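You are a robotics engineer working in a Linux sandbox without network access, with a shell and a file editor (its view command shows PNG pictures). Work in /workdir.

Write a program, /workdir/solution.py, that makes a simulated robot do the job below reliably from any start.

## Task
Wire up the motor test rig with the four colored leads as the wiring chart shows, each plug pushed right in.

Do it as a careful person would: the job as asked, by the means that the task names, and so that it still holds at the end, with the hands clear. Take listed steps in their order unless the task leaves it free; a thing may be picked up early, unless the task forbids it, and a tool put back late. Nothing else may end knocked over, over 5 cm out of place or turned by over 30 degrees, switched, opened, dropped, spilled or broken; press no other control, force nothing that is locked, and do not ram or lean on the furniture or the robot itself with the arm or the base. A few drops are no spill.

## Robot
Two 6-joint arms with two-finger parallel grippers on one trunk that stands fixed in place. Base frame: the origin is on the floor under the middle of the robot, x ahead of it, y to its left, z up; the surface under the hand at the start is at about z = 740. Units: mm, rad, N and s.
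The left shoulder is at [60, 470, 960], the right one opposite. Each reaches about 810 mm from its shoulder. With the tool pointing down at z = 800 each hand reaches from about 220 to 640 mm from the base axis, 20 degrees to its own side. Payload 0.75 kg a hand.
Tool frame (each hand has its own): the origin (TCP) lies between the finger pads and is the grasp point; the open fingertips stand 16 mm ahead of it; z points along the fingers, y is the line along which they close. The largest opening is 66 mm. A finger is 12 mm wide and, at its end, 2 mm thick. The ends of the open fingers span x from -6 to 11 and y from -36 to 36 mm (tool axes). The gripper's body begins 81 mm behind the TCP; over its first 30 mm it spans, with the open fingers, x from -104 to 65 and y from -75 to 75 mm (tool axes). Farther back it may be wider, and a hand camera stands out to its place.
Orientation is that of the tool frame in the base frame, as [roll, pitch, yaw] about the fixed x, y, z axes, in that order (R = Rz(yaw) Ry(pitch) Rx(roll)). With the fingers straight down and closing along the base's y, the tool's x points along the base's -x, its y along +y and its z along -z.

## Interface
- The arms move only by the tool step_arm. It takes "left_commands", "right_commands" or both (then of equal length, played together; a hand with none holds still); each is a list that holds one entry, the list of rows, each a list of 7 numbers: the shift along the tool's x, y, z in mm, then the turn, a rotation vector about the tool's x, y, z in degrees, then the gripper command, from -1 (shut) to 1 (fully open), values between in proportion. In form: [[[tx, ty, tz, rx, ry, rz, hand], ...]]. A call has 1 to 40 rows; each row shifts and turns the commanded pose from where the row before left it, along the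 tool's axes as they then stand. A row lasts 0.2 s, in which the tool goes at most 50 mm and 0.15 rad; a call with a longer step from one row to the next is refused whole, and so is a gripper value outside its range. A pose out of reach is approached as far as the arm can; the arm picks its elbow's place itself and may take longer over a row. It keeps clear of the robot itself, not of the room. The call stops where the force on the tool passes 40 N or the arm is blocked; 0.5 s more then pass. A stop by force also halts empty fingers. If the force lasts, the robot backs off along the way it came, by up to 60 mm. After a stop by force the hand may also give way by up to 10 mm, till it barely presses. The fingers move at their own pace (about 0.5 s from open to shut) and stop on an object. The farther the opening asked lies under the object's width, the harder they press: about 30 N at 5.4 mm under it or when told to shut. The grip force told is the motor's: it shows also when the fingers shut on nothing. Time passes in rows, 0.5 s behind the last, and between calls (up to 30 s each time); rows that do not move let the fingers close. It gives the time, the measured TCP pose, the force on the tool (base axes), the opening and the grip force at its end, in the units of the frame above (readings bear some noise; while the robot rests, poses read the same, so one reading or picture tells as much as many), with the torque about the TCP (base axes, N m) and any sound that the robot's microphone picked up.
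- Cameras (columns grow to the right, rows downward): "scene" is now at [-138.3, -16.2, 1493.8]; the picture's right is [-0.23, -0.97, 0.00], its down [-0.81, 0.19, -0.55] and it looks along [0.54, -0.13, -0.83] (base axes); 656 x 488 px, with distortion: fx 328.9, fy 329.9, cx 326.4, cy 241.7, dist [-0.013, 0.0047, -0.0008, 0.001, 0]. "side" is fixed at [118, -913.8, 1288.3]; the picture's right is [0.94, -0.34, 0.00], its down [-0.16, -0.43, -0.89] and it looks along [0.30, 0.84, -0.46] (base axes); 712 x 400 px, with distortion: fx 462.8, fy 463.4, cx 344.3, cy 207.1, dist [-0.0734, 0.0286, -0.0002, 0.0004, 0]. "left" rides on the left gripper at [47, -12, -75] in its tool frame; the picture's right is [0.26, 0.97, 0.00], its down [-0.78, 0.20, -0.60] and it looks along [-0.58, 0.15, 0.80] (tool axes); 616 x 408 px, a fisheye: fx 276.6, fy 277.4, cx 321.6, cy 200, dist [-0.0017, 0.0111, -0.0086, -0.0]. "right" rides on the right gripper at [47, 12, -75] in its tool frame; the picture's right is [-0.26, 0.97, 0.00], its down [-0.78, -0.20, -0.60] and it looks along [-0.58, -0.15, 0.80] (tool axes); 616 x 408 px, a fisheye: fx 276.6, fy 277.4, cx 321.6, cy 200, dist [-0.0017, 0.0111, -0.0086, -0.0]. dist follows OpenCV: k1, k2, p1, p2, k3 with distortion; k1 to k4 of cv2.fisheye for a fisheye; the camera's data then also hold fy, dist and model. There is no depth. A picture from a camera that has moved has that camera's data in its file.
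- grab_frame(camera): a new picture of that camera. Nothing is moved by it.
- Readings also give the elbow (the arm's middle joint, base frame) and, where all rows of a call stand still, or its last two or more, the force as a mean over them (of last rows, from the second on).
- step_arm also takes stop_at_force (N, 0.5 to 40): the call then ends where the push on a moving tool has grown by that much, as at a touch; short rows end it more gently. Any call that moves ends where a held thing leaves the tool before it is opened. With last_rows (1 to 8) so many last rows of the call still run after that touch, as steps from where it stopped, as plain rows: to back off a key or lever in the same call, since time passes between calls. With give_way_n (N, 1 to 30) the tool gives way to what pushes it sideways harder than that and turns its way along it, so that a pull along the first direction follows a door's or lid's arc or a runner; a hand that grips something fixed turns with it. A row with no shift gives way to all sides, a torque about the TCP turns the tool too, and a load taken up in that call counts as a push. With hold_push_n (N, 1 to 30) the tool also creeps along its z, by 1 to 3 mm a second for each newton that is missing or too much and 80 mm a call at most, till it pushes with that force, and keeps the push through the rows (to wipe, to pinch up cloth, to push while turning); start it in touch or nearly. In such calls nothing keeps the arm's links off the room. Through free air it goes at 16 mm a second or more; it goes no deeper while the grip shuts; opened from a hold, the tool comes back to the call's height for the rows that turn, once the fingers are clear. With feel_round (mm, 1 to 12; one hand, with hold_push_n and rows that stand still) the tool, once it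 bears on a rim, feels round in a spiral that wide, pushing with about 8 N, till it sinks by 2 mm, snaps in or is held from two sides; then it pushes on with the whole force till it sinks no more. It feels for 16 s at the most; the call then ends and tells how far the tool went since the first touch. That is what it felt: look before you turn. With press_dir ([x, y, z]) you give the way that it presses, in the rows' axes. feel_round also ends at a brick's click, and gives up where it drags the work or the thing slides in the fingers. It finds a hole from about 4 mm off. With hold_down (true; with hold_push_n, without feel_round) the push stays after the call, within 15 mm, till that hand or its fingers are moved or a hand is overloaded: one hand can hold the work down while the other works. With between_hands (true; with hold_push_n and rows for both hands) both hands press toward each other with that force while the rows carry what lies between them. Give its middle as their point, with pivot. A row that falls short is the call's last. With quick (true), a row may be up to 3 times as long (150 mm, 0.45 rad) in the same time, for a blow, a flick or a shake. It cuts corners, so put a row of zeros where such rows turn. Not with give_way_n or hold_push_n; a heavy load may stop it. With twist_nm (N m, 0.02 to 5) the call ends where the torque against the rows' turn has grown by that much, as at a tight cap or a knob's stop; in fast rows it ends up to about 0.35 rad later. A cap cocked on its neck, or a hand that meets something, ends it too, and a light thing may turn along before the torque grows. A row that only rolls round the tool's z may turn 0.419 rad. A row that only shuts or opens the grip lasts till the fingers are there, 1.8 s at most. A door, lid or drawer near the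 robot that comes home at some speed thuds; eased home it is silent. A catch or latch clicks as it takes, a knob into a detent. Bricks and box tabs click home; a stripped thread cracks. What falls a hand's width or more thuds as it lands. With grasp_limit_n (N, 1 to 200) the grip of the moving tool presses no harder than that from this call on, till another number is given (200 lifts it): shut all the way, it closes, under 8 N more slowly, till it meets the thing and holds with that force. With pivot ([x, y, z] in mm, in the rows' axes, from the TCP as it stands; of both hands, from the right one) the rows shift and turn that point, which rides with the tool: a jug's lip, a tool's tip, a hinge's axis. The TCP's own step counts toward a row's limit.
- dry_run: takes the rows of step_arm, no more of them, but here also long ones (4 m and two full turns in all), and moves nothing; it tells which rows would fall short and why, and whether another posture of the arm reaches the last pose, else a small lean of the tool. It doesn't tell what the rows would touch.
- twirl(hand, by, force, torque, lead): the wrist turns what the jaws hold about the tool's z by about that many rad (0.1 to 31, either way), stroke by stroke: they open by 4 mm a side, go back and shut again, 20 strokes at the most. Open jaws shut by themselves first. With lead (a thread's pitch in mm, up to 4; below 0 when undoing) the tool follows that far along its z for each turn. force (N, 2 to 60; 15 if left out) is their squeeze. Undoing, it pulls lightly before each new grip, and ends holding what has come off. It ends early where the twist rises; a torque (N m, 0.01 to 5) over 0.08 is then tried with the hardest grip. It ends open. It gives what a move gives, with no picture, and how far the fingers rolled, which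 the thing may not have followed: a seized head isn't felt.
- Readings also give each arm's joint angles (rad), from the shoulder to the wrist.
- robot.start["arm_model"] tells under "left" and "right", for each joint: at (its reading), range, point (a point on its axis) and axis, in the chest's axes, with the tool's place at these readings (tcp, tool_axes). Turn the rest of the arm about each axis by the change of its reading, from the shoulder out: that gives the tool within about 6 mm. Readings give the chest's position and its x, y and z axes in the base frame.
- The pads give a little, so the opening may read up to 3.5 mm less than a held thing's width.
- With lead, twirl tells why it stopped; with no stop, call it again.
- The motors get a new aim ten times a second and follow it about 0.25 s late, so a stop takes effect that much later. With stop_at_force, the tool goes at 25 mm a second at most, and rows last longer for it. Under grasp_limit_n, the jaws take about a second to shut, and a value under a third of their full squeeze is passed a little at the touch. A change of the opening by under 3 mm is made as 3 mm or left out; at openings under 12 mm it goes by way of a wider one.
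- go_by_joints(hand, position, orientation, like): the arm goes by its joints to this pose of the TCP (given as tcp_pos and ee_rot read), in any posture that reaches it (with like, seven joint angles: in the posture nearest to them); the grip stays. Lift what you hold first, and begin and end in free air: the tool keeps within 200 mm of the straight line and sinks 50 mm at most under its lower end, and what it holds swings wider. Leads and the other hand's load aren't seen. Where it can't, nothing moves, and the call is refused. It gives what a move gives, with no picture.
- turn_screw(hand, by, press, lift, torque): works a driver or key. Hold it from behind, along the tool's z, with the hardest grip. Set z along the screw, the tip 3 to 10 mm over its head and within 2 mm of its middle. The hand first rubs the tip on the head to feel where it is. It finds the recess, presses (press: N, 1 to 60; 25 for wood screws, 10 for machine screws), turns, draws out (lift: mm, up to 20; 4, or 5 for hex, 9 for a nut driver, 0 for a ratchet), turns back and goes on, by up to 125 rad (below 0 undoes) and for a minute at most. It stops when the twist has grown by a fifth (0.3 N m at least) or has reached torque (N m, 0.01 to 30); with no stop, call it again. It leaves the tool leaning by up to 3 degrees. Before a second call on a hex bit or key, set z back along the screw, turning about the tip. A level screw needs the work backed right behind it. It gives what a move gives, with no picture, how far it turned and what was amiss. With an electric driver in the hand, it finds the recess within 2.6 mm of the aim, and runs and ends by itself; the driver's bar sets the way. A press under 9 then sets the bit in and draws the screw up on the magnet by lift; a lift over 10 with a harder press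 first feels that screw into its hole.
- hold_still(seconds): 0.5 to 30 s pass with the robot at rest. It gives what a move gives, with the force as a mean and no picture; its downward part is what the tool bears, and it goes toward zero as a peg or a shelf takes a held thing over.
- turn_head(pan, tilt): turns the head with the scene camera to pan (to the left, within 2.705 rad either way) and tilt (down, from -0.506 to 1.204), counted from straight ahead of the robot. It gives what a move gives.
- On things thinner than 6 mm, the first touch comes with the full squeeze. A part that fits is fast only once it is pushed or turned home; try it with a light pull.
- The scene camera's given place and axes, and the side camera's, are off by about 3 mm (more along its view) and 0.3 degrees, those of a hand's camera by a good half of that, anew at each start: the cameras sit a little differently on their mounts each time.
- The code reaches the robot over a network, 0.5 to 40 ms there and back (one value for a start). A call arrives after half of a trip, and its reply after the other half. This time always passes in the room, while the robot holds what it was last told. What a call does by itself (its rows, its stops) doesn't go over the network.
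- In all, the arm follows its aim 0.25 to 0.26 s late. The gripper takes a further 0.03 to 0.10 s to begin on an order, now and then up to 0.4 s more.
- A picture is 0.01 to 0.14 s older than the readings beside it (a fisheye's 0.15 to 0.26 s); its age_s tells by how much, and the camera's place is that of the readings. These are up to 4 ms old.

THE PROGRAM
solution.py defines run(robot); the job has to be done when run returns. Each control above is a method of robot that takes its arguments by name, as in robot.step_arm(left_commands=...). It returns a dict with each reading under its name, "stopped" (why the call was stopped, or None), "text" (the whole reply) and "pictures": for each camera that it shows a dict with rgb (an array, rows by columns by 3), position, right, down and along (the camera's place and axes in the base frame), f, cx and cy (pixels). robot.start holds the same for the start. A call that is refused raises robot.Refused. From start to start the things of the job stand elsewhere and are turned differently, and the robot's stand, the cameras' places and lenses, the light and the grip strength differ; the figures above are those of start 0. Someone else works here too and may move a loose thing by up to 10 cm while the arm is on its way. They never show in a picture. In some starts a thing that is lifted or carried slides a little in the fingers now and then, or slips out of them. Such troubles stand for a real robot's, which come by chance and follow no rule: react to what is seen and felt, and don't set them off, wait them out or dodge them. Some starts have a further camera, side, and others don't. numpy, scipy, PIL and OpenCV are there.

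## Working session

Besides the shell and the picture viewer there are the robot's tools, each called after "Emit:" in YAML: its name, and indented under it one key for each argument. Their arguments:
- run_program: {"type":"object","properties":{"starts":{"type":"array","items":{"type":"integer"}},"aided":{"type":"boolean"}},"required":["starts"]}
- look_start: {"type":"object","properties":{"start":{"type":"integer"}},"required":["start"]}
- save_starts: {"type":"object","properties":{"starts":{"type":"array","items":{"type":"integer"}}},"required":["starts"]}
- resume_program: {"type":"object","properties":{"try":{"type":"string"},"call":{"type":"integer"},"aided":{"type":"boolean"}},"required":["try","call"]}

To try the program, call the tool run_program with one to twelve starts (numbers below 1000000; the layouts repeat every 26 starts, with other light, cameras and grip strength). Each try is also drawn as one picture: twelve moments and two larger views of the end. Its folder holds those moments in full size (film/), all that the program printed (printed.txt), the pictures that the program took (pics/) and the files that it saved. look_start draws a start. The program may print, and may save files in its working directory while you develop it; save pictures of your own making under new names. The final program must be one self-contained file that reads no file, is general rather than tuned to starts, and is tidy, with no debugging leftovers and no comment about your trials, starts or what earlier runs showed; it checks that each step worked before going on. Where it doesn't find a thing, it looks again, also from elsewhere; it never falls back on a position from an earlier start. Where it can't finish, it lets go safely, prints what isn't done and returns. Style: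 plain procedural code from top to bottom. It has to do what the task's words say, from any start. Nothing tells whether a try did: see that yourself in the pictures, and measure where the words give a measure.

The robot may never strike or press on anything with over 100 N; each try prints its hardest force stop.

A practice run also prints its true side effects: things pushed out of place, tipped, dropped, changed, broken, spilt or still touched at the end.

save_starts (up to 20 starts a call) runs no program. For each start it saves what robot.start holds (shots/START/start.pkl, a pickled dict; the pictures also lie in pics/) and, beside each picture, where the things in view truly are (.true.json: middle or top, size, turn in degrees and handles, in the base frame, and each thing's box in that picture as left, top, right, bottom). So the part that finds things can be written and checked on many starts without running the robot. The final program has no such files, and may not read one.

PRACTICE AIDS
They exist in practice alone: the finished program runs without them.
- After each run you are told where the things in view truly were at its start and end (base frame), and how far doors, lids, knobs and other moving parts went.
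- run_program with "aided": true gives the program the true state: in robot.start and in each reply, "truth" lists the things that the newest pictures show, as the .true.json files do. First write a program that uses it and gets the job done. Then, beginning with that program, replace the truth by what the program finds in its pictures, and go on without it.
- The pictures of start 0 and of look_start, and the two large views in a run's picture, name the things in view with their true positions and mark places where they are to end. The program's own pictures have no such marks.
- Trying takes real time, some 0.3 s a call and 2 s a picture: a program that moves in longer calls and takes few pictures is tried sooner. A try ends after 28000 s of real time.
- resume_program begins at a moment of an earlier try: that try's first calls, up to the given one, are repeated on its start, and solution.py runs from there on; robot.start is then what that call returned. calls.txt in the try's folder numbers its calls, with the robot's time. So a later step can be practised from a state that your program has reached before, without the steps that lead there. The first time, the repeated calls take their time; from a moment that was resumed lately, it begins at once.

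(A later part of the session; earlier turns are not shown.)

```bash
cd /workdir && ls && wc -l src/*.py && cat src/a_base.py
```

```text
__pycache__
aim.py
aim2.pkl
aim2.py
all0.py
build.py
bx.py
cam0.py
cm.py
cross0.py
crowd.py
dbg.py
e1.py
e2.py
ed.py
exp
fails.py
frfit.py
gate.py
gp.py
h_backup.py
heldstat.py
hold_study.py
ins.py
kin0.py
lib0.py
lv.py
mont.py
mot.py
mounts.pkl
mp.py
pick.py
pics
plan_test.py
runs
sh.py
shots
slide.py
solution.py
src
src_028
src_030
src_031
src_032
src_035
start0
strained.py
sv.py
trap.py
v
vis.py
  169 src/a_base.py
  232 src/b_arm.py
  467 src/c_see.py
  818 src/d_job.py
 1686 total
"""Wires up the motor test rig as its wiring chart shows.

The head camera reads the chart and finds the three boxes and the loose plugs. Each plug is
taken by the hand that reaches it, or laid down for the other hand, aimed at its socket with
the hand's camera and pushed straight in till it snaps. Units: mm, rad and N.
"""
import functools
import itertools
from types import SimpleNamespace
import pickle  #D

import cv2
import numpy as np
from scipy.ndimage import gaussian_filter1d
from scipy.sparse.csgraph import dijkstra
from scipy.spatial import cKDTree
from scipy.spatial.transform import Rotation
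np.set_printoptions(precision=1, suppress=True, linewidth=200)  #D
LOG, TAG, NUDGES = [], [None], []  #D

TABLE = 740.0
UP = np.array([0, 0, 1.0])
HANDS = {'left': 1, 'right': -1}
OTHER = {'left': 'right', 'right': 'left'}

# Weights of red, green and blue under which a thing is brighter than what surrounds it.
BRIGHT = np.array([0.3, 0.5, 0.2])
PALE = np.array([0, 0.5, 0.5])
TINT = {'red': np.array([0.7, -0.7, 0]), 'blue': np.array([-0.6, 0, 0.6]),
        'yellow': np.array([0.6, 0, -0.6]), 'black': -BRIGHT}
# By what shares a thin cable changes the mat's red, green and blue.
SHADE = {'red': np.array([0.05, -0.32, -0.34]), 'blue': np.array([-0.43, -0.34, -0.09]),
         'yellow': np.array([0.24, 0.04, -0.18]), 'black': np.array([-0.45, -0.42, -0.45])}

# A box's frame lies at the foot of the middle of its face: x into the box, y left, z up.
# The sockets are listed from left to right, as on the chart: y, radius and tint of the disc.
BOXES = {
    'supply': dict(half=65, foot=-0.5, top=108.8, height=112,
                   sockets={'-': (22, 9.9, -BRIGHT), '+': (-22, 9.45, TINT['red'])}),
    'controller': dict(half=100, foot=1.0, top=82.2, height=98,
                       sockets={'IN+': (72, 9.45, TINT['red']), 'IN-': (28, 9.9, -BRIGHT),
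                                'OUT A': (-28, 9.3, BRIGHT), 'OUT B': (-72, 9.3, BRIGHT)}),
    'motor': dict(half=65, foot=2.6, top=70.6, height=132,
                  sockets={'M1': (22, 9.4, PALE), 'M2': (-22, 9.4, PALE)}),
}
BOX_DEPTH = 130
SOCKET_HEIGHT = 40.0
SOCKETS = [(box, label) for box in BOXES for label in BOXES[box]['sockets']]

# A plug's frame lies in the middle of its square body, with x along the pin.
PLUG_HALF = 5.5
PLUG_FRONT = 15.0
PIN = 18.0
PIN_TIP = np.array([33.3, 0, -0.3])
LEAD = 305.0     # from plug to plug
# Shapes seen from above, as pairs of patches: a weight, the rear and front, the near and far side.
PLUG_SHAPE = ((1, -14, 14, -9, 5.5), (-0.5, -22, 20, 9, 13), (-0.4, 19, 30, -9, 6),
              (0.3, -36, -17, -9, 2.5), (-0.2, -40, -22, 5, 9))
CABLE_SHAPE = ((1, -13, 13, -9, 2), (-1, -16, 16, 5, 10))

# The edges of a finger that its hand's camera sees, from the pad: two ends and the outward direction.
FINGER_EDGES = np.array([[(9.55, 4.15, 11.6), (14.55, 14.85, -13.1), (1, 1, 0)],
                         [(6.7, 0, 16.1), (0.3, -0.1, 15.95), (0, -1, 0)],
                         [(-2.9, 0.45, 10.4), (-14.45, 3.65, -21.4), (0, -1, 0)]])

JOINT_STIFFNESS = np.array([148, 230, 350, 65, 200, 10.0])   # N m per rad
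# By how much each joint's command leads it once it moves backward or forward, with the arm drawn in.
JOINT_LEAD = np.array([[-3, 7.5, -6.5, -2, -5, -2], [3, 18.5, 6.5, 2, 1, 2]]) * 1e-3
LEAD_SPREAD = np.array([1.5, 7, 3, 2, 2, 2]) * 1e-3
HEEL = np.array([9, 0, 16.0])   # the edge of the fingertips that is lowest when they tilt forward
OPEN = 26.0      # opening of the fingers around a plug
HELD = 10.0      # opening read with a plug between the fingers
HOVER = 115.0    # distance from which a plug is first looked at
OVER_SOCKET = np.array([-50, 0, 125.0])   # place of the hand from which it sees a box's face


# ---------------------------------------------------------------- geometry

def rot(vector):
    return Rotation.from_rotvec(vector).as_matrix()


def rot_y(angle):
    c, s = np.cos(angle), np.sin(angle)
    return np.array([[c, 0, s], [0, 1, 0], [-s, 0, c]])


def rot_z(angle):
    c, s = np.cos(angle), np.sin(angle)
    return np.array([[c, -s, 0], [s, c, 0], [0, 0, 1]])


def rotvec(R):
    return Rotation.from_matrix(R).as_rotvec()


def heading_of(R):
    return np.arctan2(R[1, 0], R[0, 0])


def wrap(angle):
    return (angle + np.pi) % (2 * np.pi) - np.pi


def unit(v):
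    return v / (np.linalg.norm(v, axis=-1, keepdims=True) + 1e-9)


def ramp(value, low, high):
    return np.clip((value - low) / (high - low), 0, 1)


def grid(xs, ys, zs):
    return np.array(list(itertools.product(xs, ys, zs)), float)


def tool_axes(heading, tilt, roll=0.0):
    """Fingers down, then tilted forward, rolled about the forward line and turned to heading."""
    c, s = np.cos(roll), np.sin(roll)
    return rot_z(heading) @ np.array([[1, 0, 0], [0, c, -s], [0, s, c]]) @ rot_y(np.pi - tilt)


def tool_angles(R):
    heading, roll, pitch = Rotation.from_matrix(R @ rot_y(np.pi)).as_euler('ZXY')
    return np.array([heading, -pitch, roll])


def socket_offset(socket):
    return np.array([0, BOXES[socket[0]]['sockets'][socket[1]][0], SOCKET_HEIGHT])


def socket_pose(rig, socket):
    p, R = rig.boxes[socket[0]]
    return p + R @ socket_offset(socket), R


def free_sockets(rig, colour):
    return [socket for socket in rig.wiring[colour] if socket not in rig.filled]


def blocks_of(rig):
    """The boxes, the supply's knob and the plugs that are in: a box's name and two corners in its frame."""
    blocks = [(name, (0, -b['half'], 0), (BOX_DEPTH, b['half'], b['height'])) for name, b in BOXES.items()]
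    blocks.append(('supply', (-12, -52, 80), (0, -28, 104)))
    return blocks + [(s[0], socket_offset(s) - (45, 6, 6), socket_offset(s) + (0, 6, 6)) for s in rig.filled]


def finger_points(opening, side):
    """Points on the outline of one finger, in the tool's frame."""
    points = []
    for up in np.linspace(0, 96, 9):
        wide = min(5 + 0.38 * up, 27)
        inner, outer = opening / 2 + 0.11 * up, opening / 2 + min(2 + 0.5 * up, 30)
        points += [grid([2.5 - wide, 2.5, 2.5 + wide], [side * inner], [17 - up]),
                   grid([2.5 - 0.7 * wide, 2.5, 2.5 + 0.7 * wide], [side * outer], [17 - up])]
    return np.vstack(points)


HAND_POINTS = np.vstack([
    finger_points(OPEN, 1), finger_points(OPEN, -1),
    grid([-30, 30], np.linspace(-75, 75, 9), [-81]),
    grid(np.linspace(-115, -40, 5), [-22, 0, 22], [-85]),
    grid([45, 65], [-22, 0, 22], [-65])])
WRIST_POINTS = np.vstack([
    grid([-30, 30], np.linspace(-75, 75, 7), [-110]),
    grid(np.linspace(-115, -40, 4), [-22, 22], [-140]),
    grid([-30, 30], [-30, 30], [-140, -170, -200, -230])])
HAND_AND_PLUG_POINTS = np.vstack([HAND_POINTS, grid([-34, -20, 25], [0], [12, 34])])
```

```bash
cd /workdir && cat src/b_arm.py
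```

```text
# ---------------------------------------------------------------- the arms

def make_arm(start, hand):
    model = start['arm_model'][hand]
    points = np.array(model['point'] + [model['tcp']]) @ np.array(start['chest axes'])
    shoulder, elbow, wrist, tcp = points[[1, 3, 5, 7]] + start['chest position']
    return SimpleNamespace(
        shoulder=shoulder, links=np.linalg.norm([elbow - shoulder, wrist - elbow, tcp - wrist], axis=1),
        lead=JOINT_LEAD.copy(), command=None, camera=None, grip=1.0, parked=False)


def joints_for(arm, p, R):
    """Waist, shoulder, elbow, forearm roll, wrist pitch and wrist roll for a pose of the tool."""
    upper, fore, tool = arm.links
    w = p - tool * R[:, 2] - arm.shoulder
    waist = np.arctan2(w[1], w[0])
    elbow = np.arccos(np.clip((w @ w - upper ** 2 - fore ** 2) / (2 * upper * fore), -1, 1))
    shoulder = (np.arctan2(np.hypot(w[0], w[1]), w[2])
                - np.arctan2(fore * np.sin(elbow), upper + fore * np.cos(elbow)))
    M = (rot_z(waist) @ rot_y(shoulder + elbow)).T @ R
    return np.array([waist, shoulder, elbow, np.arctan2(M[1, 2], M[0, 2]),
                     np.arccos(np.clip(M[2, 2], -1, 1)), np.arctan2(M[2, 1], -M[2, 0])])


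def pose_for(arm, q):
    upper = rot_z(q[0]) @ rot_y(q[1])
    fore = upper @ rot_y(q[2])
    tool = fore @ rot_z(q[3]) @ rot_y(q[4]) @ rot_z(q[5])
    return arm.shoulder + arm.links @ np.array([upper[:, 2], fore[:, 2], tool[:, 2]]), tool


def leads_at(arm, q):
    """The joints' leads in a posture: the shoulder's sag and friction grow as the arm reaches out."""
    out = arm.links[:2] @ np.sin([q[1], q[1] + q[2]])
    return arm.lead - np.outer([87e-6 * out, 17e-6 * out], np.eye(6)[1])


def spring_for(arm, q, force):
    """By how much the joints' commands have to be wound up for a force at the tool."""
    levers = np.array([pose_for(arm, q + d)[0] - pose_for(arm, q)[0] for d in 1e-5 * np.eye(6)]) * 100
    return levers @ force / JOINT_STIFFNESS


def pressing(arm, p, R, force):
    """The command with which the tool, held at this pose, presses with about this force."""
    q = joints_for(arm, p, R)
    leads, spring = leads_at(arm, q), spring_for(arm, q, force)
    return pose_for(arm, q + spring + np.clip(np.mean(leads, 0) + spring, *leads))


def leeway(arm, p, R):
    """How far a pose is from the arm's limits and its singular postures; below 0 it won't do."""
    q = joints_for(arm, p, R)
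    reach = np.linalg.norm(p - arm.links[2] * R[:, 2] - arm.shoulder)
    return min((arm.links[0] + arm.links[1] - 14 - reach) / 100, (reach - 190) / 100,
               1.35 - q[1], q[4] - 0.2, 2.0 - q[4], 1.6 - abs(q[3]), 2.9 - abs(q[5]))


def clearance(rig, p, R, points=HAND_POINTS):
    """Distance from the hand to the things of the rig and to the chart behind it."""
    blocks = blocks_of(rig) + [('controller', (210, -250, 0), (400, 250, 400))]
    placed = points @ R.T + p
    local = {name: (placed - at) @ axes for name, (at, axes) in rig.boxes.items()}
    least = np.inf
    for name, low, high in blocks:
        out = np.maximum(low - local[name], local[name] - high)
        inside = np.minimum(out.max(1), 0)
        least = min(least, (np.linalg.norm(np.maximum(out, 0), axis=1) + inside).min())
    return least


def body_of(arm, p, R):
    """Points on the hand, the wrist and the forearm for a pose of the tool."""
    q = joints_for(arm, p, R)
    fore = rot_z(q[0]) @ rot_y(q[1] + q[2])
    forearm = grid([-25, 25], [-25, 25], np.linspace(0, -arm.links[1], 8)) @ fore.T - arm.links[2] * R[:, 2]
    return p + np.vstack([np.vstack([HAND_POINTS, WRIST_POINTS]) @ R.T, forearm])


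def measured(bot, hand):
    return (np.array(bot.reply[hand + '_tcp_pos'], float),
            Rotation.from_euler('xyz', bot.reply[hand + '_ee_rot']).as_matrix())


def force_on(bot, hand):
    return np.array(bot.reply.get(hand + '_mean force', bot.reply[hand + '_contact_force']))


def holds_plug(bot, hand):
    return bot.arms[hand].grip < -0.9 and bot.reply[hand + '_opening'] > HELD - 3


def note(bot, reply):
    bot.reply = reply
    bot.snaps += 'snap' in reply['text']
    bot.pops += 'pop' in reply['text']


def send(bot, hand, poses, still=0, step=35.0, **options):
    """Commands the tool through the poses, then rests; False if the robot stopped on the way."""
    arm = bot.arms[hand]
    arm.parked = False
    track = [arm.command]
    for p, R in poses:
        p0, R0 = track[-1]
        turn = rotvec(R0.T @ R)
        n = int(np.ceil(max(np.linalg.norm(p - p0) / step, np.linalg.norm(turn) / 0.13, 0.5)))
        track += [(p0 + (p - p0) * i / n, R0 @ rot(turn * i / n)) for i in range(1, n + 1)]
    track += [track[-1]] * still
    for first in range(0, len(track) - 1, 40):
        part = track[first:first + 41]
        rows = [np.r_[(p - p0) @ R0, np.degrees(rotvec(R0.T @ R)), arm.grip].tolist()
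                for (p0, R0), (p, R) in zip(part, part[1:])]
        note(bot, bot.robot.step_arm(**{hand + '_commands': [rows]}, **options))
        arm.command = part[-1]
        extra = [l for l in bot.reply['text'].split('\n') if not l.startswith(('left', 'right', 'chest', 'head ', 't:', 'stops so'))]  #D
        if extra: print('   !', hand, round(bot.reply['t']), [e[:200] for e in extra])  #D
        if bot.reply['stopped']:
            arm.command = measured(bot, hand)
            return False
    return True


def set_fingers(bot, hand, opening):
    bot.arms[hand].grip = opening / 33 - 1
    return send(bot, hand, [], still=4)


def nudge(bot, hand, p, R, free=True, still=0):
    """A short, exact move: each joint's command leads by what its friction takes, as learnt in free air."""
    arm = bot.arms[hand]
    now, goal = joints_for(arm, *measured(bot, hand)), joints_for(arm, p, R)
    way, (low, high) = wrap(goal - now), leads_at(arm, goal)
    resting = np.clip(wrap(joints_for(arm, *arm.command) - now), 0.85 * low + 0.15 * high, 0.15 * low + 0.85 * high)
    lead = np.where(way > 0.001, high, np.where(way < -0.001, low, resting))
    done = send(bot, hand, [pose_for(arm, goal + lead)], still, step=20)
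    if done and free:
        short = np.clip(wrap(goal - joints_for(arm, *measured(bot, hand))), -0.015, 0.015)
        arm.lead += short * (np.abs(way) > 0.001) * np.where([way < 0, way > 0], 0.75, 0.5)
        arm.lead = np.clip(arm.lead, JOINT_LEAD - 0.018, JOINT_LEAD + 0.018)
        half = np.diff(JOINT_LEAD, axis=0)[0] / 2
        spread = np.clip(np.diff(arm.lead, axis=0)[0] / 2 - half, -LEAD_SPREAD, LEAD_SPREAD)
        arm.lead = np.mean(arm.lead, 0) + np.outer([-1, 1], half + spread)
    NUDGES.append((hand, free, way, wrap(goal - joints_for(arm, *measured(bot, hand))), measured(bot, hand)[0] - p, arm.lead - JOINT_LEAD))  #D
    return done


def settle(bot, hand, p, R, within=1.5, tries=3):
    for _ in range(tries):
        if not nudge(bot, hand, p, R):
            return False
        if np.linalg.norm(measured(bot, hand)[0] - p) < within:
            break
    return True


def touch_down(bot, hand, p, R, doubt):
    """Lowers the fingertips till they touch, which is expected within doubt of p."""
    if not (settle(bot, hand, p + (doubt + 4) * UP, R, 2) and nudge(bot, hand, p + doubt * UP, R, still=2)):
        return False
    bearing = min(force_on(bot, hand)[2], 5)
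    for height in np.arange(doubt - 2.5, -doubt - 4, -2.5):
        if not nudge(bot, hand, p + height * UP, R, free=False, still=2):
            return False
        if measured(bot, hand)[0][2] > p[2] + height + 1.2 and force_on(bot, hand)[2] > bearing + 3:
            break
    print('   down', measured(bot, hand)[0] - p, height, force_on(bot, hand), round(bearing, 1))  #D
    return True


def press_through(bot, hand, poses, force):
    """Leads the tool through close-set poses while it presses with a force."""
    arm = bot.arms[hand]
    track = np.array([joints_for(arm, *pose) for pose in poses])
    low, high = leads_at(arm, track[0])
    leads = (high + low) / 2 + (high - low) / 2 * np.tanh(np.diff(track, axis=0) / 0.0006)
    aims = track + np.vstack([leads[:1], leads]) + spring_for(arm, track[0], force)
    return send(bot, hand, [pose_for(arm, aim) for aim in aims], step=45)


def path_through(stations):
    """Close-set poses through stations given as x, y, z, heading, tilt and roll."""
    poses = []
    for a, b in zip(stations, stations[1:]):
        n = int(np.ceil(max(np.linalg.norm((b - a)[:3]) / 32, np.linalg.norm((b - a)[3:]) / 0.11) - 0.01))
        poses += [(s[:3], tool_axes(*s[3:])) for s in np.linspace(a, b, n + 1)[1:]]
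    return poses


def travel(bot, rig, hand, p, R):
    """Goes to a pose in free air by the lowest way that keeps off the boxes and the arm's limits."""
    arm = bot.arms[hand]
    points = HAND_AND_PLUG_POINTS if holds_plug(bot, hand) else HAND_POINTS
    other = cKDTree(body_of(bot.arms[OTHER[hand]], *measured(bot, OTHER[hand])))

    def station(p, R):
        angles, waist = tool_angles(R), joints_for(arm, p, R)[0]
        return np.r_[p, waist + wrap(angles[0] - waist), angles[1:]]

    def margin(p, R):
        apart = other.query(body_of(arm, p, R))[0].min()
        return min(leeway(arm, p, R) + 0.05, (clearance(rig, p, R, points) - 18) / 100, (apart - 50) / 100)

    begin, end = station(*arm.command), station(p, R)
    enough = min(0, margin(*arm.command), margin(p, R)) - 0.01
    best = None
    for height, tilt in itertools.product((85, 130, 185, 240), (None, 0.15, 0.0, 0.4)):
        over = np.array([begin, end])
        over[:, 2] = np.maximum(over[:, 2], TABLE + height)
        middle = [] if tilt is None else [np.r_[np.mean(over, 0)[:4], tilt, 0]]
        poses = path_through([begin, over[0], *middle, over[1], end]) or [(p, R)]
        worst = min(margin(*pose) for pose in poses)
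        if best is None or worst > best[0]:
            best = worst, poses
        if worst >= enough:
            break
    if best[0] < enough or height > 130 or tilt is not None: print('   path', hand, round(best[0], 2), round(enough, 2), height, tilt)  #D
    return send(bot, hand, best[1])


def park(bot, rig, hand):
    """Takes the hand out of the head camera's view and out of the other hand's way."""
    arm = bot.arms[hand]
    if arm.parked:
        return
    pose = np.array([290, 430 * HANDS[hand], 1000.0]), tool_axes(0, 0.1)
    if rig.boxes:
        arm.parked = travel(bot, rig, hand, *pose)
    else:
        arm.parked = send(bot, hand, [pose], step=45)
```

```bash
cd /workdir && cat src/c_see.py
```

```text
# ---------------------------------------------------------------- pictures

def look(bot, camera):
    """A picture taken at rest, with the camera's pose and the part that no finger hides."""
    note(bot, bot.robot.hold_still(seconds=0.5))
    picture = bot.robot.grab_frame(camera=camera)['pictures'][camera]
    LOG.append(dict(camera=camera, picture=picture, reply={k: v for k, v in bot.reply.items() if k not in ('pictures', 'text')}, tag=TAG[0], mount=bot.arms[camera].camera if camera in HANDS else None))  #D
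    return make_view(bot, camera, picture)


def make_view(bot, camera, picture):
    u, _, v = np.linalg.svd(np.array([picture['right'], picture['down'], picture['along']]).T)
    view = dict(picture, R=u @ v, p=np.array(picture['position'], float),
                image=picture['rgb'].astype(np.float32))
    view['clear'] = np.pad(np.ones(np.array(view['image'].shape[:2]) - 6, np.float32), 3)
    if camera in HANDS:
        rows, columns = np.indices(view['clear'].shape)
        view['clear'][np.hypot(columns - view['cx'], rows - view['cy']) > 295] = 0
        view['tool'] = p, R = measured(bot, camera)
        mount = bot.arms[camera].camera
        if mount:
            view['p'], view['R'] = p + R @ mount[0], R @ mount[1]
        for side in (1, -1):
            hide(view, p + finger_points(bot.reply[camera + '_opening'], side) @ R.T)
    return view


def hide(view, points):
    """Leaves out of the picture what a thing with these corners hides."""
    cv2.fillConvexPoly(view['clear'], cv2.convexHull(np.round(project(view, points)).astype(np.int32)), 0)


def project(view, points):
    x, y, z = np.moveaxis((points - view['p']) @ view['R'], -1, 0)
    k = view['dist']
    if view['model'] == 'fisheye':
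        r = np.hypot(x, y) + 1e-9
        angle = np.arctan2(r, z)
        t = np.minimum(angle * angle, 2)
        scale = angle * (1 + t * (k[0] + t * (k[1] + t * (k[2] + t * k[3])))) / r
        u, v = x * scale, y * scale
    else:
        a, b = x / z, y / z
        r = a * a + b * b
        scale = 1 + r * (k[0] + r * (k[1] + r * k[4]))
        u = a * scale + 2 * k[2] * a * b + k[3] * (r + 2 * a * a)
        v = b * scale + k[2] * (r + 2 * b * b) + 2 * k[3] * a * b
    return np.stack([view['f'] * u + view['cx'], view['fy'] * v + view['cy']], -1)


def sample(image, pixels, mode=cv2.INTER_LINEAR):
    pixels = pixels.astype(np.float32)
    return cv2.remap(image, pixels[..., 0], pixels[..., 1], mode, borderMode=cv2.BORDER_REPLICATE)


# An outline is an array with a row for each point on it: the point, the edge's direction,
# the outward direction and the tint of the inside.

def line(a, b, outward, tint, step=4.0):
    a, b = np.array(a, float), np.array(b, float)
    n = int(np.linalg.norm(b - a) / step) + 1
    return np.hstack([np.linspace(a, b, n), np.tile(np.r_[unit(b - a), outward, tint], (n, 1))])


def ring(middle, radius, tint, n):
    angle = np.arange(n) * 2 * np.pi / n
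    outward = np.stack([0 * angle, np.cos(angle), np.sin(angle)], 1)
    return np.hstack([middle + radius * outward, np.cross([1, 0, 0], outward), outward,
                      np.tile(tint, (n, 1))])


def outline_pixels(view, outline, p, R):
    points = outline[:, :3] @ R.T + p
    pixels = project(view, points)
    along = unit(project(view, points + outline[:, 3:6] @ R.T) - pixels)
    normal = np.stack([-along[:, 1], along[:, 0]], 1)
    outward = project(view, points + outline[:, 6:9] @ R.T) - pixels
    return pixels, normal * np.sign(np.sum(normal * outward, 1))[:, None]


def best_shift(view, outline, p, R, shifts, blur, soft, masked=True):
    """The shift with which the outline meets the picture's edges best: score and new place."""
    if blur not in view:
        image = cv2.GaussianBlur(view['image'], (0, 0), blur)
        view[blur] = [cv2.Sobel(image, -1, dx, 1 - dx, scale=blur / 8) for dx in (1, 0)]
    normal = outline_pixels(view, outline, p, R)[1]
    pixels = project(view, (outline[:, :3] @ R.T + p)[:, None] + shifts)
    a, b = (np.einsum('ijk,ik->ij', sample(slope, pixels), outline[:, 9:]) for slope in view[blur])
    match = -(a * normal[:, :1] + b * normal[:, 1:]) / np.sqrt(a * a + b * b + soft ** 2)
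    scores = np.mean(match * sample(view['clear'], pixels) if masked else match, 0)
    return scores.max(), p + shifts[np.argmax(scores)]


def edge_offsets(view, outline, pixels, normal, reach):
    """For each point of the outline, the way to the nearest strong edge and a weight for it."""
    way = np.arange(-reach - 3, reach + 3.01, 0.25)
    strip = sample(view['image'], pixels[:, None] + way[:, None] * normal[:, None], cv2.INTER_CUBIC)
    profile = np.einsum('ijk,ik->ij', strip, outline[:, 9:])
    fall, way = -4 * gaussian_filter1d(profile, 3, axis=1, order=1)[:, 12:-12], way[12:-12]
    rows, last = np.arange(len(fall)), len(way) - 1
    k = np.argmax(fall * np.exp(-0.5 * (way / reach) ** 2), 1)
    for _ in range(4):
        k = np.clip(k, 1, last - 1)
        k = k + np.argmax([fall[rows, k + d] for d in (-1, 0, 1)], 0) - 1
    found = (k > 0) & (k < last)
    k = np.clip(k, 1, last - 1)
    a, b, c = (fall[rows, k + d] for d in (-1, 0, 1))
    peak = np.clip(0.5 * (a - c) / np.minimum(a - 2 * b + c, -1e-6), -1, 1)
    return way[k] + 0.25 * peak, found * ramp(b, 1, 3)


def fit_outline(view, outline, place, sigma, reaches, masked=True):
    """Moves an outline onto the picture's edges.

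    place(x) gives the pose for the free values x, which are expected within sigma of zero.
    Returns the pose and the share of the visible outline that lies on an edge.
    """
    sigma = np.array(sigma, float)
    x = np.zeros(len(sigma))

    def miss(x):
        p, R = place(x)
        return np.sum((project(view, outline[:, :3] @ R.T + p) - goal) * normal, 1)

    for reach in reaches:
        pixels, normal = outline_pixels(view, outline, *place(x))
        offsets, weight = edge_offsets(view, outline, pixels, normal, reach)
        seen = sample(view['clear'], pixels[None])[0] if masked else np.ones(len(pixels))
        goal = pixels + offsets[:, None] * normal
        for _ in range(4):
            r = miss(x)
            slopes = np.stack([(miss(x + d) - r) * 1e3 for d in np.diag(sigma * 1e-3)], 1)
            w = seen * weight / (1 + (4 * r / reach) ** 2) ** 2
            x -= sigma * np.linalg.solve(slopes.T @ (slopes * w[:, None]) + np.eye(len(x)),
                                         slopes.T @ (w * r) + x / sigma)
    view.setdefault('dbg', []).append(dict(u=pixels, w0=seen * weight, r=miss(x)))  #D
    return (*place(x), np.sum(seen * weight * (np.abs(miss(x)) < 1)) / max(seen.sum(), len(seen) / 3))


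def camera_mount(bot, hand, picture):
    """The pose of a hand's camera in the tool's frame, measured on the open fingers."""
    view = make_view(bot, hand, picture)
    tcp, T = view['tool']
    pad = np.array([0, bot.reply[hand + '_opening'] / 2, 0])
    outline = np.vstack([line((a + pad) * side, (b + pad) * side, outward * side, -BRIGHT, 1.2)
                         for a, b, outward in FINGER_EDGES for side in ([1, 1, 1], [1, -1, 1])])
    fits = []
    for depth in (-4, 0, 4):
        shifts = grid(range(-6, 7), range(-6, 7), [depth]) @ view['R'].T
        start = best_shift(view, outline, tcp, T, shifts, 2.0, 6, masked=False)[1]
        fits.append(fit_outline(view, outline, lambda x: (start + T @ x, T), [3, 3, 3], [5, 3, 2, 1.5], masked=False))
    p, _, share = max(fits, key=lambda fit: fit[2])
    print('mount', hand, (view['p'] - p) @ T, round(share, 2))  #D
    return (view['p'] - (p if share > 0.6 else tcp)) @ T, T.T @ view['R']


# ---------------------------------------------------------------- boxes and sockets

def box_outline(name, with_lid=False):
    box = BOXES[name]
    half, foot, top = box['half'] - 6, box['foot'], box['top']
    parts = [ring((0, y, SOCKET_HEIGHT), radius, tint, 24) for y, radius, tint in box['sockets'].values()]
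    parts += [line((0, -half, foot), (0, half, foot), -UP, -np.array([0, 0.6, 0.4])),
              line((0, -half, top), (0, half, top), UP, -BRIGHT)]
    if name == 'supply':   # its display
        parts += [line((0, -10, 76.1), (0, 51, 76.1), -UP, -BRIGHT),
                  line((0, -10, 101.5), (0, 51, 101.5), UP, -BRIGHT),
                  line((0, 54.1, 80), (0, 54.1, 98), (0, 1, 0), -BRIGHT),
                  line((0, -13.7, 80), (0, -13.7, 98), (0, -1, 0), -BRIGHT)]
    if with_lid:
        tint = np.array([0.5, 0, -0.5] if name == 'motor' else [0.4, -0.1, 0.5])
        parts += [line((6, side * box['half'], top), (BOX_DEPTH - 6, side * box['half'], top),
                       (0, side, 0), tint) for side in (1, -1)]
    return np.vstack(parts)


def box_from_above(view, name, known=None):
    """Finds a box in the head camera's picture, near its known pose or on the whole table."""
    outline = box_outline(name, with_lid=True)
    if known:
        middle, headings = known[0], [heading_of(known[1])]
        shifts = grid(range(-12, 13, 3), range(-12, 13, 3), [0])
    else:
        middle, headings = np.array([520, 0, TABLE]), np.radians(range(-50, 51, 10))
        shifts = grid(range(-180, 181, 4), range(-480, 481, 4), [0])
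    found = [(*best_shift(view, outline[::3], middle, rot_z(a), shifts, 1.2, 4), a) for a in headings]
    _, p, heading = max(found, key=lambda f: f[0])
    return fit_outline(view, outline, lambda x: (p + [x[0], x[1], 0], rot_z(heading + x[2])),
                       [10, 10, 0.2], [4, 3, 2, 1.5, 1.5])


def box_from_hand(view, name, p, R, filled):
    """Finds a box's face in a hand camera's picture, near the given pose."""
    outline, middle = box_outline(name), SOCKET_HEIGHT * UP
    for socket in filled:
        if socket[0] == name:   # its plug hides the lower part of the disc
            outline = outline[np.linalg.norm(outline[:, :3] - socket_offset(socket) + 9 * UP, axis=1) > 11]
    shifts = grid(range(-24, 25, 6), range(-24, 25, 3), range(-24, 25, 3)) @ R.T

    def place(start, x):
        Q = rot(x[3:]) @ start[1]
        return start[0] + (start[1] - Q) @ middle + x[:3], Q

    turned = [place((p, R), np.r_[0, 0, 0, R @ turn]) for turn in grid((-0.07, 0, 0.07), [0], (-0.07, 0, 0.07))]
    starts = [(*best_shift(view, outline[::2], *pose, shifts, 2.0, 2), pose[1]) for pose in turned]
    fits = [fit_outline(view, outline, lambda x: place(start[1:], x), [15, 15, 15, 0.06, 0.06, 0.06],
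                        [8, 6, 4, 3, 2, 1.5, 1.5]) for start in sorted(starts, key=lambda start: -start[0])[:4]]
    view['dbg'] = [view['dbg'][np.argmax([fit[2] for fit in fits]) - 4]]  #D
    return max(fits, key=lambda fit: fit[2])


def socket_from_hand(view, socket, p, R, plug, span):
    """Finds a socket beyond a plug, within span of p; the box's edges tell its distance."""
    hide_plug(view, *plug)
    _, radius, tint = BOXES[socket[0]]['sockets'][socket[1]]
    disc = np.vstack([ring(np.zeros(3), radius, 2 * tint, 48), ring(np.zeros(3), 2.2, -BRIGHT, 20)])
    across = np.arange(-span, span + 0.1, 0.5)
    p = best_shift(view, disc, p, R, grid([0], across, across) @ R.T, 1.0, 4, masked=False)[1]
    top = BOXES[socket[0]]['top'] - SOCKET_HEIGHT
    face = box_outline(socket[0]) - np.r_[socket_offset(socket), np.zeros(9)]
    face = np.vstack([disc, face[np.linalg.norm(face[:, :3], axis=1) > 12],
                      line((0, -12, top), (0, 12, top), UP, -BRIGHT, 1)])
    sight = np.outer(np.arange(-1.5 * span, 1.5 * span + 0.1), unit(p - view['p']))
    p = best_shift(view, face, p, R, sight, 1.5, 3)[1]
    p, R, _ = fit_outline(view, face, lambda x: (p + x[:3], rot(x[3:]) @ R),
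                          [4, 4, 4, 0.015, 0.015, 0.015], [5, 4, 3, 2, 1.5, 1.5])
    return fit_outline(view, disc, lambda x: (p + R[:, 1:] @ x, R), [1, 1], [3, 2, 1.5, 1.5])


# ---------------------------------------------------------------- plugs

def top_view(view, xs, ys, height):
    """The picture laid on a level plane: the places, their colours and which of them are seen."""
    places = np.stack(np.meshgrid(xs, ys, [height], indexing='ij'), -1)[:, :, 0]
    pixels = project(view, places)
    colours = sample(view['image'], pixels, cv2.INTER_CUBIC).clip(0, 255)
    return places, colours, sample(view['clear'], pixels) > 0.5


def colour_maps(colours, seen, step):
    """How much each place looks like each colour of lead, and like the green mat."""
    green = seen & (colours[..., 1] > 1.04 * colours[..., 0]) & (colours[..., 1] > 0.9 * colours[..., 2])
    green &= colours[..., 1] > 50
    mat = np.median(colours[green], 0) if green.sum() > 50 else np.array([130, 165, 140.0])
    r, g, b = np.moveaxis(np.log((colours + 10) / (mat + 10)), -1, 0).astype(np.float32)
    maps = {'red': ramp(r - np.maximum(g, b), 0.3, 1.0) * ramp(g - b, 0.5, 0.25),
            'yellow': ramp(g - b, 0.15, 0.65) * ramp(r - b, 0.3, 0.7),
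            'blue': ramp(b - np.maximum(r, g), 0.15, 0.6) * ramp(b - r, 0.35, 0.8)}
    light = np.maximum(np.maximum(r, g), b)
    disc = cv2.getStructuringElement(cv2.MORPH_ELLIPSE, (int(22 / step) | 1,) * 2)
    dip = cv2.morphologyEx(light, cv2.MORPH_BLACKHAT, disc)
    coloured = np.max(list(maps.values()), 0)
    maps['black'] = ramp(dip, 0.2, 0.7) * ramp(light, -0.3, -0.6) * ramp(coloured, 0.6, 0.2)
    maps['mat'] = (np.hypot(r - g, b - g) < 0.1) & (light > -0.7)
    return {name: (m * seen).astype(np.float32) for name, m in maps.items()}


def cable_maps(colours, seen, step):
    """Like colour_maps, but for things as thin as a cable: they are told from what surrounds them."""
    colours = np.where(seen[..., None], colours, np.median(colours[seen], 0) if seen.any() else 0)
    around = cv2.medianBlur(colours.astype(np.uint8), int(36 / step) | 1)
    change = (colours - around) / (around + 10.0)
    shades = np.array(list(SHADE.values()))
    alike = unit(cv2.GaussianBlur(change, (0, 0), 1.5)) @ unit(shades).T
    strength = ramp(change @ shades.T / np.sum(shades ** 2, 1), 0.35, 0.75) * ramp(alike, 0.7, 0.85)
    strength *= alike == alike.max(-1, keepdims=True)
    return dict(zip(SHADE, np.moveaxis(strength, -1, 0).astype(np.float32)))


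def shape_kernel(shape, heading, step):
    x, y = np.meshgrid(*[np.arange(-int(44 / step), int(44 / step) + 1) * step] * 2, indexing='ij')
    along = x * np.cos(heading) + y * np.sin(heading)
    aside = np.abs(y * np.cos(heading) - x * np.sin(heading))
    kernel = 0
    for weight, back, front, near, far in shape:
        patch = (ramp(np.minimum(along - back, front - along), -step / 2, step / 2)
                 * ramp(np.minimum(aside - near, far - aside), -step / 2, step / 2))
        kernel = kernel + weight * patch / patch.sum()
    return kernel.astype(np.float32)


def best_spots(places, likeness, shape, count, penalty):
    """The best places for a shape in a colour map: score, place and heading."""
    step, headings = places[1, 0, 0] - places[0, 0, 0], np.radians(range(-180, 180, 10))
    scores = np.array([cv2.filter2D(likeness, -1, shape_kernel(shape, a, step), borderType=cv2.BORDER_CONSTANT)
                       for a in headings])
    best, spots = scores.max(0) - penalty, []
    for _ in range(count):
        i, j = np.unravel_index(np.argmax(best), best.shape)
        heading = headings[np.argmax(scores[:, i, j])]
        spots.append(SimpleNamespace(score=best[i, j], p=places[i, j], heading=heading, cell=(i, j)))
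        local = (places - places[i, j]) @ rot_z(heading)
        best[(np.abs(local[..., 0] + 8) < 38) & (np.abs(local[..., 1]) < 10)] = -9
    return spots


def spots_near(view, colour, shape, expected, span, count):
    """The best places for a shape around the expected one, each with the line of sight to it."""
    near, steps = expected.p, np.arange(-span - 40, span + 40, 1.0)
    places, colours, seen = top_view(view, near[0] + steps, near[1] + steps, near[2])
    penalty = 0.3 * np.linalg.norm(places - near, axis=-1) / span
    spots = best_spots(places, colour_maps(colours, seen, 1.0)[colour], shape, count, penalty)
    for spot in spots:
        spot.sight = (spot.p - view['p']) / (spot.p - view['p'])[2]
    return spots


def cable_on_table(view, colour, expected, span):
    """Finds the stretch of cable of this colour that best suits the expected one; None if there is none."""
    spots = spots_near(view, colour, CABLE_SHAPE, expected, span, 2)
    for spot in spots:
        spot.heading = expected.heading + wrap(2 * (spot.heading - expected.heading)) / 2
    print('   cable', colour, ['%s %.0f s%.2f' % (f.p, np.degrees(f.heading), f.score) for f in spots])  #D
    return next((spot for spot in spots if spot.score > 0.3 and abs(spot.heading - expected.heading) < 0.8), None)


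def plug_outline(eye, colour, held=False, with_pin=True):
    """A plug's outline in its own frame, as seen from an eye above it."""
    tint, axes, rounding = TINT[colour], np.eye(3), 1.4
    core = np.array([PLUG_FRONT, 5.3, 5.3]) - rounding

    def edge(axis, signs, start, end):
        corner = core * signs
        out = unit(np.cross(axes[axis], eye - corner))
        out *= np.sign(out @ signs)
        middle = corner + rounding * out
        return line(middle + start * axes[axis], middle + end * axes[axis], out, tint, 0.9)

    near = 1 if eye[1] > 0 else -1
    low = -1 if abs(eye[1]) > PLUG_HALF else 1
    parts = [edge(0, (0, -near, 1), 1, 12.5), edge(0, (0, near, 1 if held else low), 1, 12.5),
             edge(1, (1, 0, -1 if eye[0] > PLUG_FRONT else 1), -3.3, 3.3)]
    if eye[0] < -PLUG_FRONT:
        parts += [edge(2, (-1, -near, 0), -1, 3), edge(0, (0, near, low), -13, -10)]
    if held:
        parts += [parts[2], edge(1, (-1, 0, -1), 2.5 * near, 3.9 * near)] * 2
    aside, ahead = unit(np.cross(axes[0], eye)), axes[0]
    for out in (aside, -aside):
        parts.append(line(-20 * ahead + 3.3 * out, -25 * ahead + 2.6 * out, out, tint, 1))
    if with_pin:
        hidden = 4 * max(25 - eye[0], 1) / np.hypot(eye[1], eye[2])
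        for out in (aside, -aside):
            parts.append(line(min(17 + hidden, 27) * ahead + 1.95 * out, 30 * ahead + 1.95 * out, out, -BRIGHT, 1))
        end = (PLUG_FRONT + PIN - 1.9) * ahead
        onward = unit(np.cross(aside, eye - end))
        onward *= np.sign(onward[0])
        for a in np.linspace(-0.7, 0.7, 7):
            out = onward * np.cos(a) + aside * np.sin(a)
            parts.append([np.r_[end + 1.9 * out, aside * np.cos(a) - onward * np.sin(a), out, -BRIGHT]])
    return np.vstack(parts)


def plug_on_table(view, colour, expected, span):
    """Finds the loose plug of this colour that best suits the expected one; None if there is none."""
    found = []
    for spot in spots_near(view, colour, PLUG_SHAPE, expected, span, 2):
        sight = spot.sight
        for heading in (spot.heading, spot.heading + np.pi):
            outline = plug_outline((view['p'] - spot.p) @ rot_z(heading), colour)

            def place(x):
                return spot.p + [x[0], x[1], 0] + x[2] * sight, rot_z(heading + x[3]) @ rot([x[4], x[5], 0])

            p, R, share = fit_outline(view, outline, place, [5, 5, span / 5, 0.2, 0.05, 0.03], [6, 4, 3, 2, 2, 1.5])
            merit = spot.score + share + 0.1 * np.cos(heading - expected.heading) - 0.1 * (heading != spot.heading)
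            if spot.score > 0.45 and share > 0.4:
                found.append(SimpleNamespace(p=p, heading=heading_of(R), sight=sight, merit=merit, share=share))
    print('   table', colour, ['%s %.0f m%.2f s%.2f' % (f.p, np.degrees(f.heading), f.merit, f.share) for f in found])  #D
    return max(found, key=lambda plug: plug.merit, default=None)


def hide_plug(view, p, R, margin=0.0):
    for xs, half in (((-PLUG_FRONT - margin, PLUG_FRONT + margin), PLUG_HALF), ((PLUG_FRONT, PLUG_FRONT + PIN - 1), 1.9)):
        hide(view, p + grid(xs, *[(-half - margin, half + margin)] * 2) @ R.T)


def cable_in_the_way(looks, colours, tilt):
    """How much cable two views of a plug, each with the plug as seen in it, show where the fingers will close."""
    along, aside, height = grid(range(-16, 5), np.arange(-16, 16, 0.5), range(-2, 40, 3)).T
    space = np.stack([along * (1 + height / 60) - np.tan(tilt) * height, aside, height], 1)
    cable = True
    for view, plug in looks:
        R = rot_z(plug.heading)
        maps = colour_maps(view['image'], cv2.erode(view['clear'], np.ones((7, 7))) > 0, 0.5)
        maps['black'] *= view['image'].max(-1) < 0.23 * np.median(view['image'][..., 1][maps['mat'] > 0])
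        hide_plug(view, plug.p, R, 1.2)
        hide(view, plug.p + grid((-34, -15), (-5.5, 5.5), (-5.5, 5.5)) @ R.T)
        foreign = (np.max([maps[colour] for colour in colours], 0) * view['clear'] > 0.8).astype(np.uint8)
        foreign = cv2.morphologyEx(foreign, cv2.MORPH_OPEN, np.ones((4, 4)))
        view['foreign'] = foreign  #D
        pixels = project(view, plug.p + space @ R.T)
        cable &= sample(foreign, pixels.reshape(-1, 14, 2)).ravel() > 0
    return len(np.unique(pixels[cable] // 3, axis=0))


def plug_in_hand(view, colour, held):
    """The held plug's pose in the tool's frame, how well it is seen and by how many pixels its rear has moved."""
    tcp, T = view['tool']
    last, found = tcp + T @ held[0], []
    for pitch in np.radians(range(-20, 13, 4)):
        R = T @ held[1] @ rot_y(pitch)
        outline = plug_outline((view['p'] - last) @ R, colour, held=True, with_pin=False)
        shifts = grid(np.arange(-7, 7.1, 0.5), np.arange(-2, 2.1, 0.5), [0]) @ R.T
        score, p = best_shift(view, outline, last, R, shifts, 1.0, 2, masked=False)
        found.append((score - 0.1 * abs(pitch), p, R, outline))
    _, p, R, outline = max(found, key=lambda f: f[0])
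    p, R, share = fit_outline(view, outline, lambda x: (p + R @ x[:3], R @ rot(x[3:])),
                              [2, 2, 1, 0.02, 0.08, 0.015], [6, 4, 3, 2, 2], masked=False)
    rear_moved = np.linalg.norm(project(view, p - PLUG_FRONT * R[:, 0])
                                - project(view, last - PLUG_FRONT * T @ held[1][:, 0]))
    return ((p - tcp) @ T, T.T @ R), share, rear_moved


def gap_at_socket(view, colour, p, R):
    """How far a plug stands out of the socket at p, and how well it is seen."""
    seat = p - PLUG_FRONT * R[:, 0]
    found = []
    for roll in np.radians(range(-30, 31, 15)):
        Q = R @ rot([roll, 0, 0])
        outline = plug_outline((view['p'] - seat) @ Q, colour, with_pin=False)
        if colour == 'black':   # its disc is darker still
            outline[outline[:, 0] > 10, 9:] *= -1
        shifts = grid(np.arange(-18, 3, 0.5), [-1, 0, 1], [0]) @ R.T
        found.append((*best_shift(view, outline, seat, Q, shifts, 1.2, 2), Q, outline))
    _, start, Q, outline = max(found, key=lambda f: f[0])
    middle, _, share = fit_outline(view, outline, lambda x: (start + R[:, :2] @ x[:2], Q @ rot([x[2], 0, x[3]])),
                                   [3, 1, 0.1, 0.03], [3, 2, 1.5])
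    return (seat - middle) @ R[:, 0], share


# ---------------------------------------------------------------- the chart

def read_chart(view, rig):
    """The two sockets of each colour of lead, or None if the picture doesn't show them."""
    image = view['image']
    behind = project(view, rig.boxes['controller'][0] + [BOX_DEPTH, 0, 130])
    r, g, b = np.moveaxis(np.log(image + 10), -1, 0)
    orange = ((r - b > 0.7) & (r - g > 0.25) & (g - b > 0.15)).astype(np.uint8)
    orange[int(behind[1]):] = 0
    orange = cv2.morphologyEx(cv2.morphologyEx(orange, cv2.MORPH_CLOSE, np.ones((3, 3))),
                              cv2.MORPH_OPEN, np.ones((5, 5)))
    blocks = [s for s in cv2.connectedComponentsWithStats(orange)[2][1:] if s[2] > 12 and s[3] > 10]
    for left, top, wide, high, _ in sorted(blocks, key=lambda s: abs(s[0] - behind[0])):
        # The wires drop from the terminals, which stand in a row left of the orange block's end.
        first = max(int(left - 3.3 * wide), 0)
        strip = np.log(image[top + int(0.65 * high):top + int(1.7 * high), first:left + wide] + 10)
        r, g, b = np.moveaxis(strip - np.percentile(strip, 70, axis=(0, 1)), -1, 0).astype(np.float32)
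        likeness = {'red': r - g - np.abs(g - b), 'blue': b - r, 'yellow': np.minimum(r, g) - b,
                    'black': -np.maximum(np.maximum(r, g), b)}
        ends = []
        for colour, m in likeness.items():
            m = np.minimum(m, cv2.morphologyEx(m, cv2.MORPH_TOPHAT, np.ones((1, int(wide / 5) | 1))))
            upright = cv2.erode(cv2.dilate(m, np.ones((1, 2))), np.ones((int(0.4 * high), 1)), borderValue=0).max(0)
            for _ in range(2):
                column = int(np.argmax(upright))
                ends.append((column, colour, upright[column]))
                upright[max(column - 3, 0):column + 4] = 0
        ends.sort()
        print('   chart', [(c, n, round(float(s), 2)) for c, n, s in ends])  #D
        wiring = {colour: [s for s, end in zip(SOCKETS, ends) if end[1] == colour] for colour in TINT}
        spacing = np.diff([end[0] for end in ends]) / wide
        in_pairs = np.all(np.abs(spacing[::2] - 0.32) < 0.13) and spacing[3] < min(spacing[1], spacing[5])
        if in_pairs and min(end[2] for end in ends) > 0.12 and all(a[0] != b[0] for a, b in wiring.values()):
            return wiring
    return None
```

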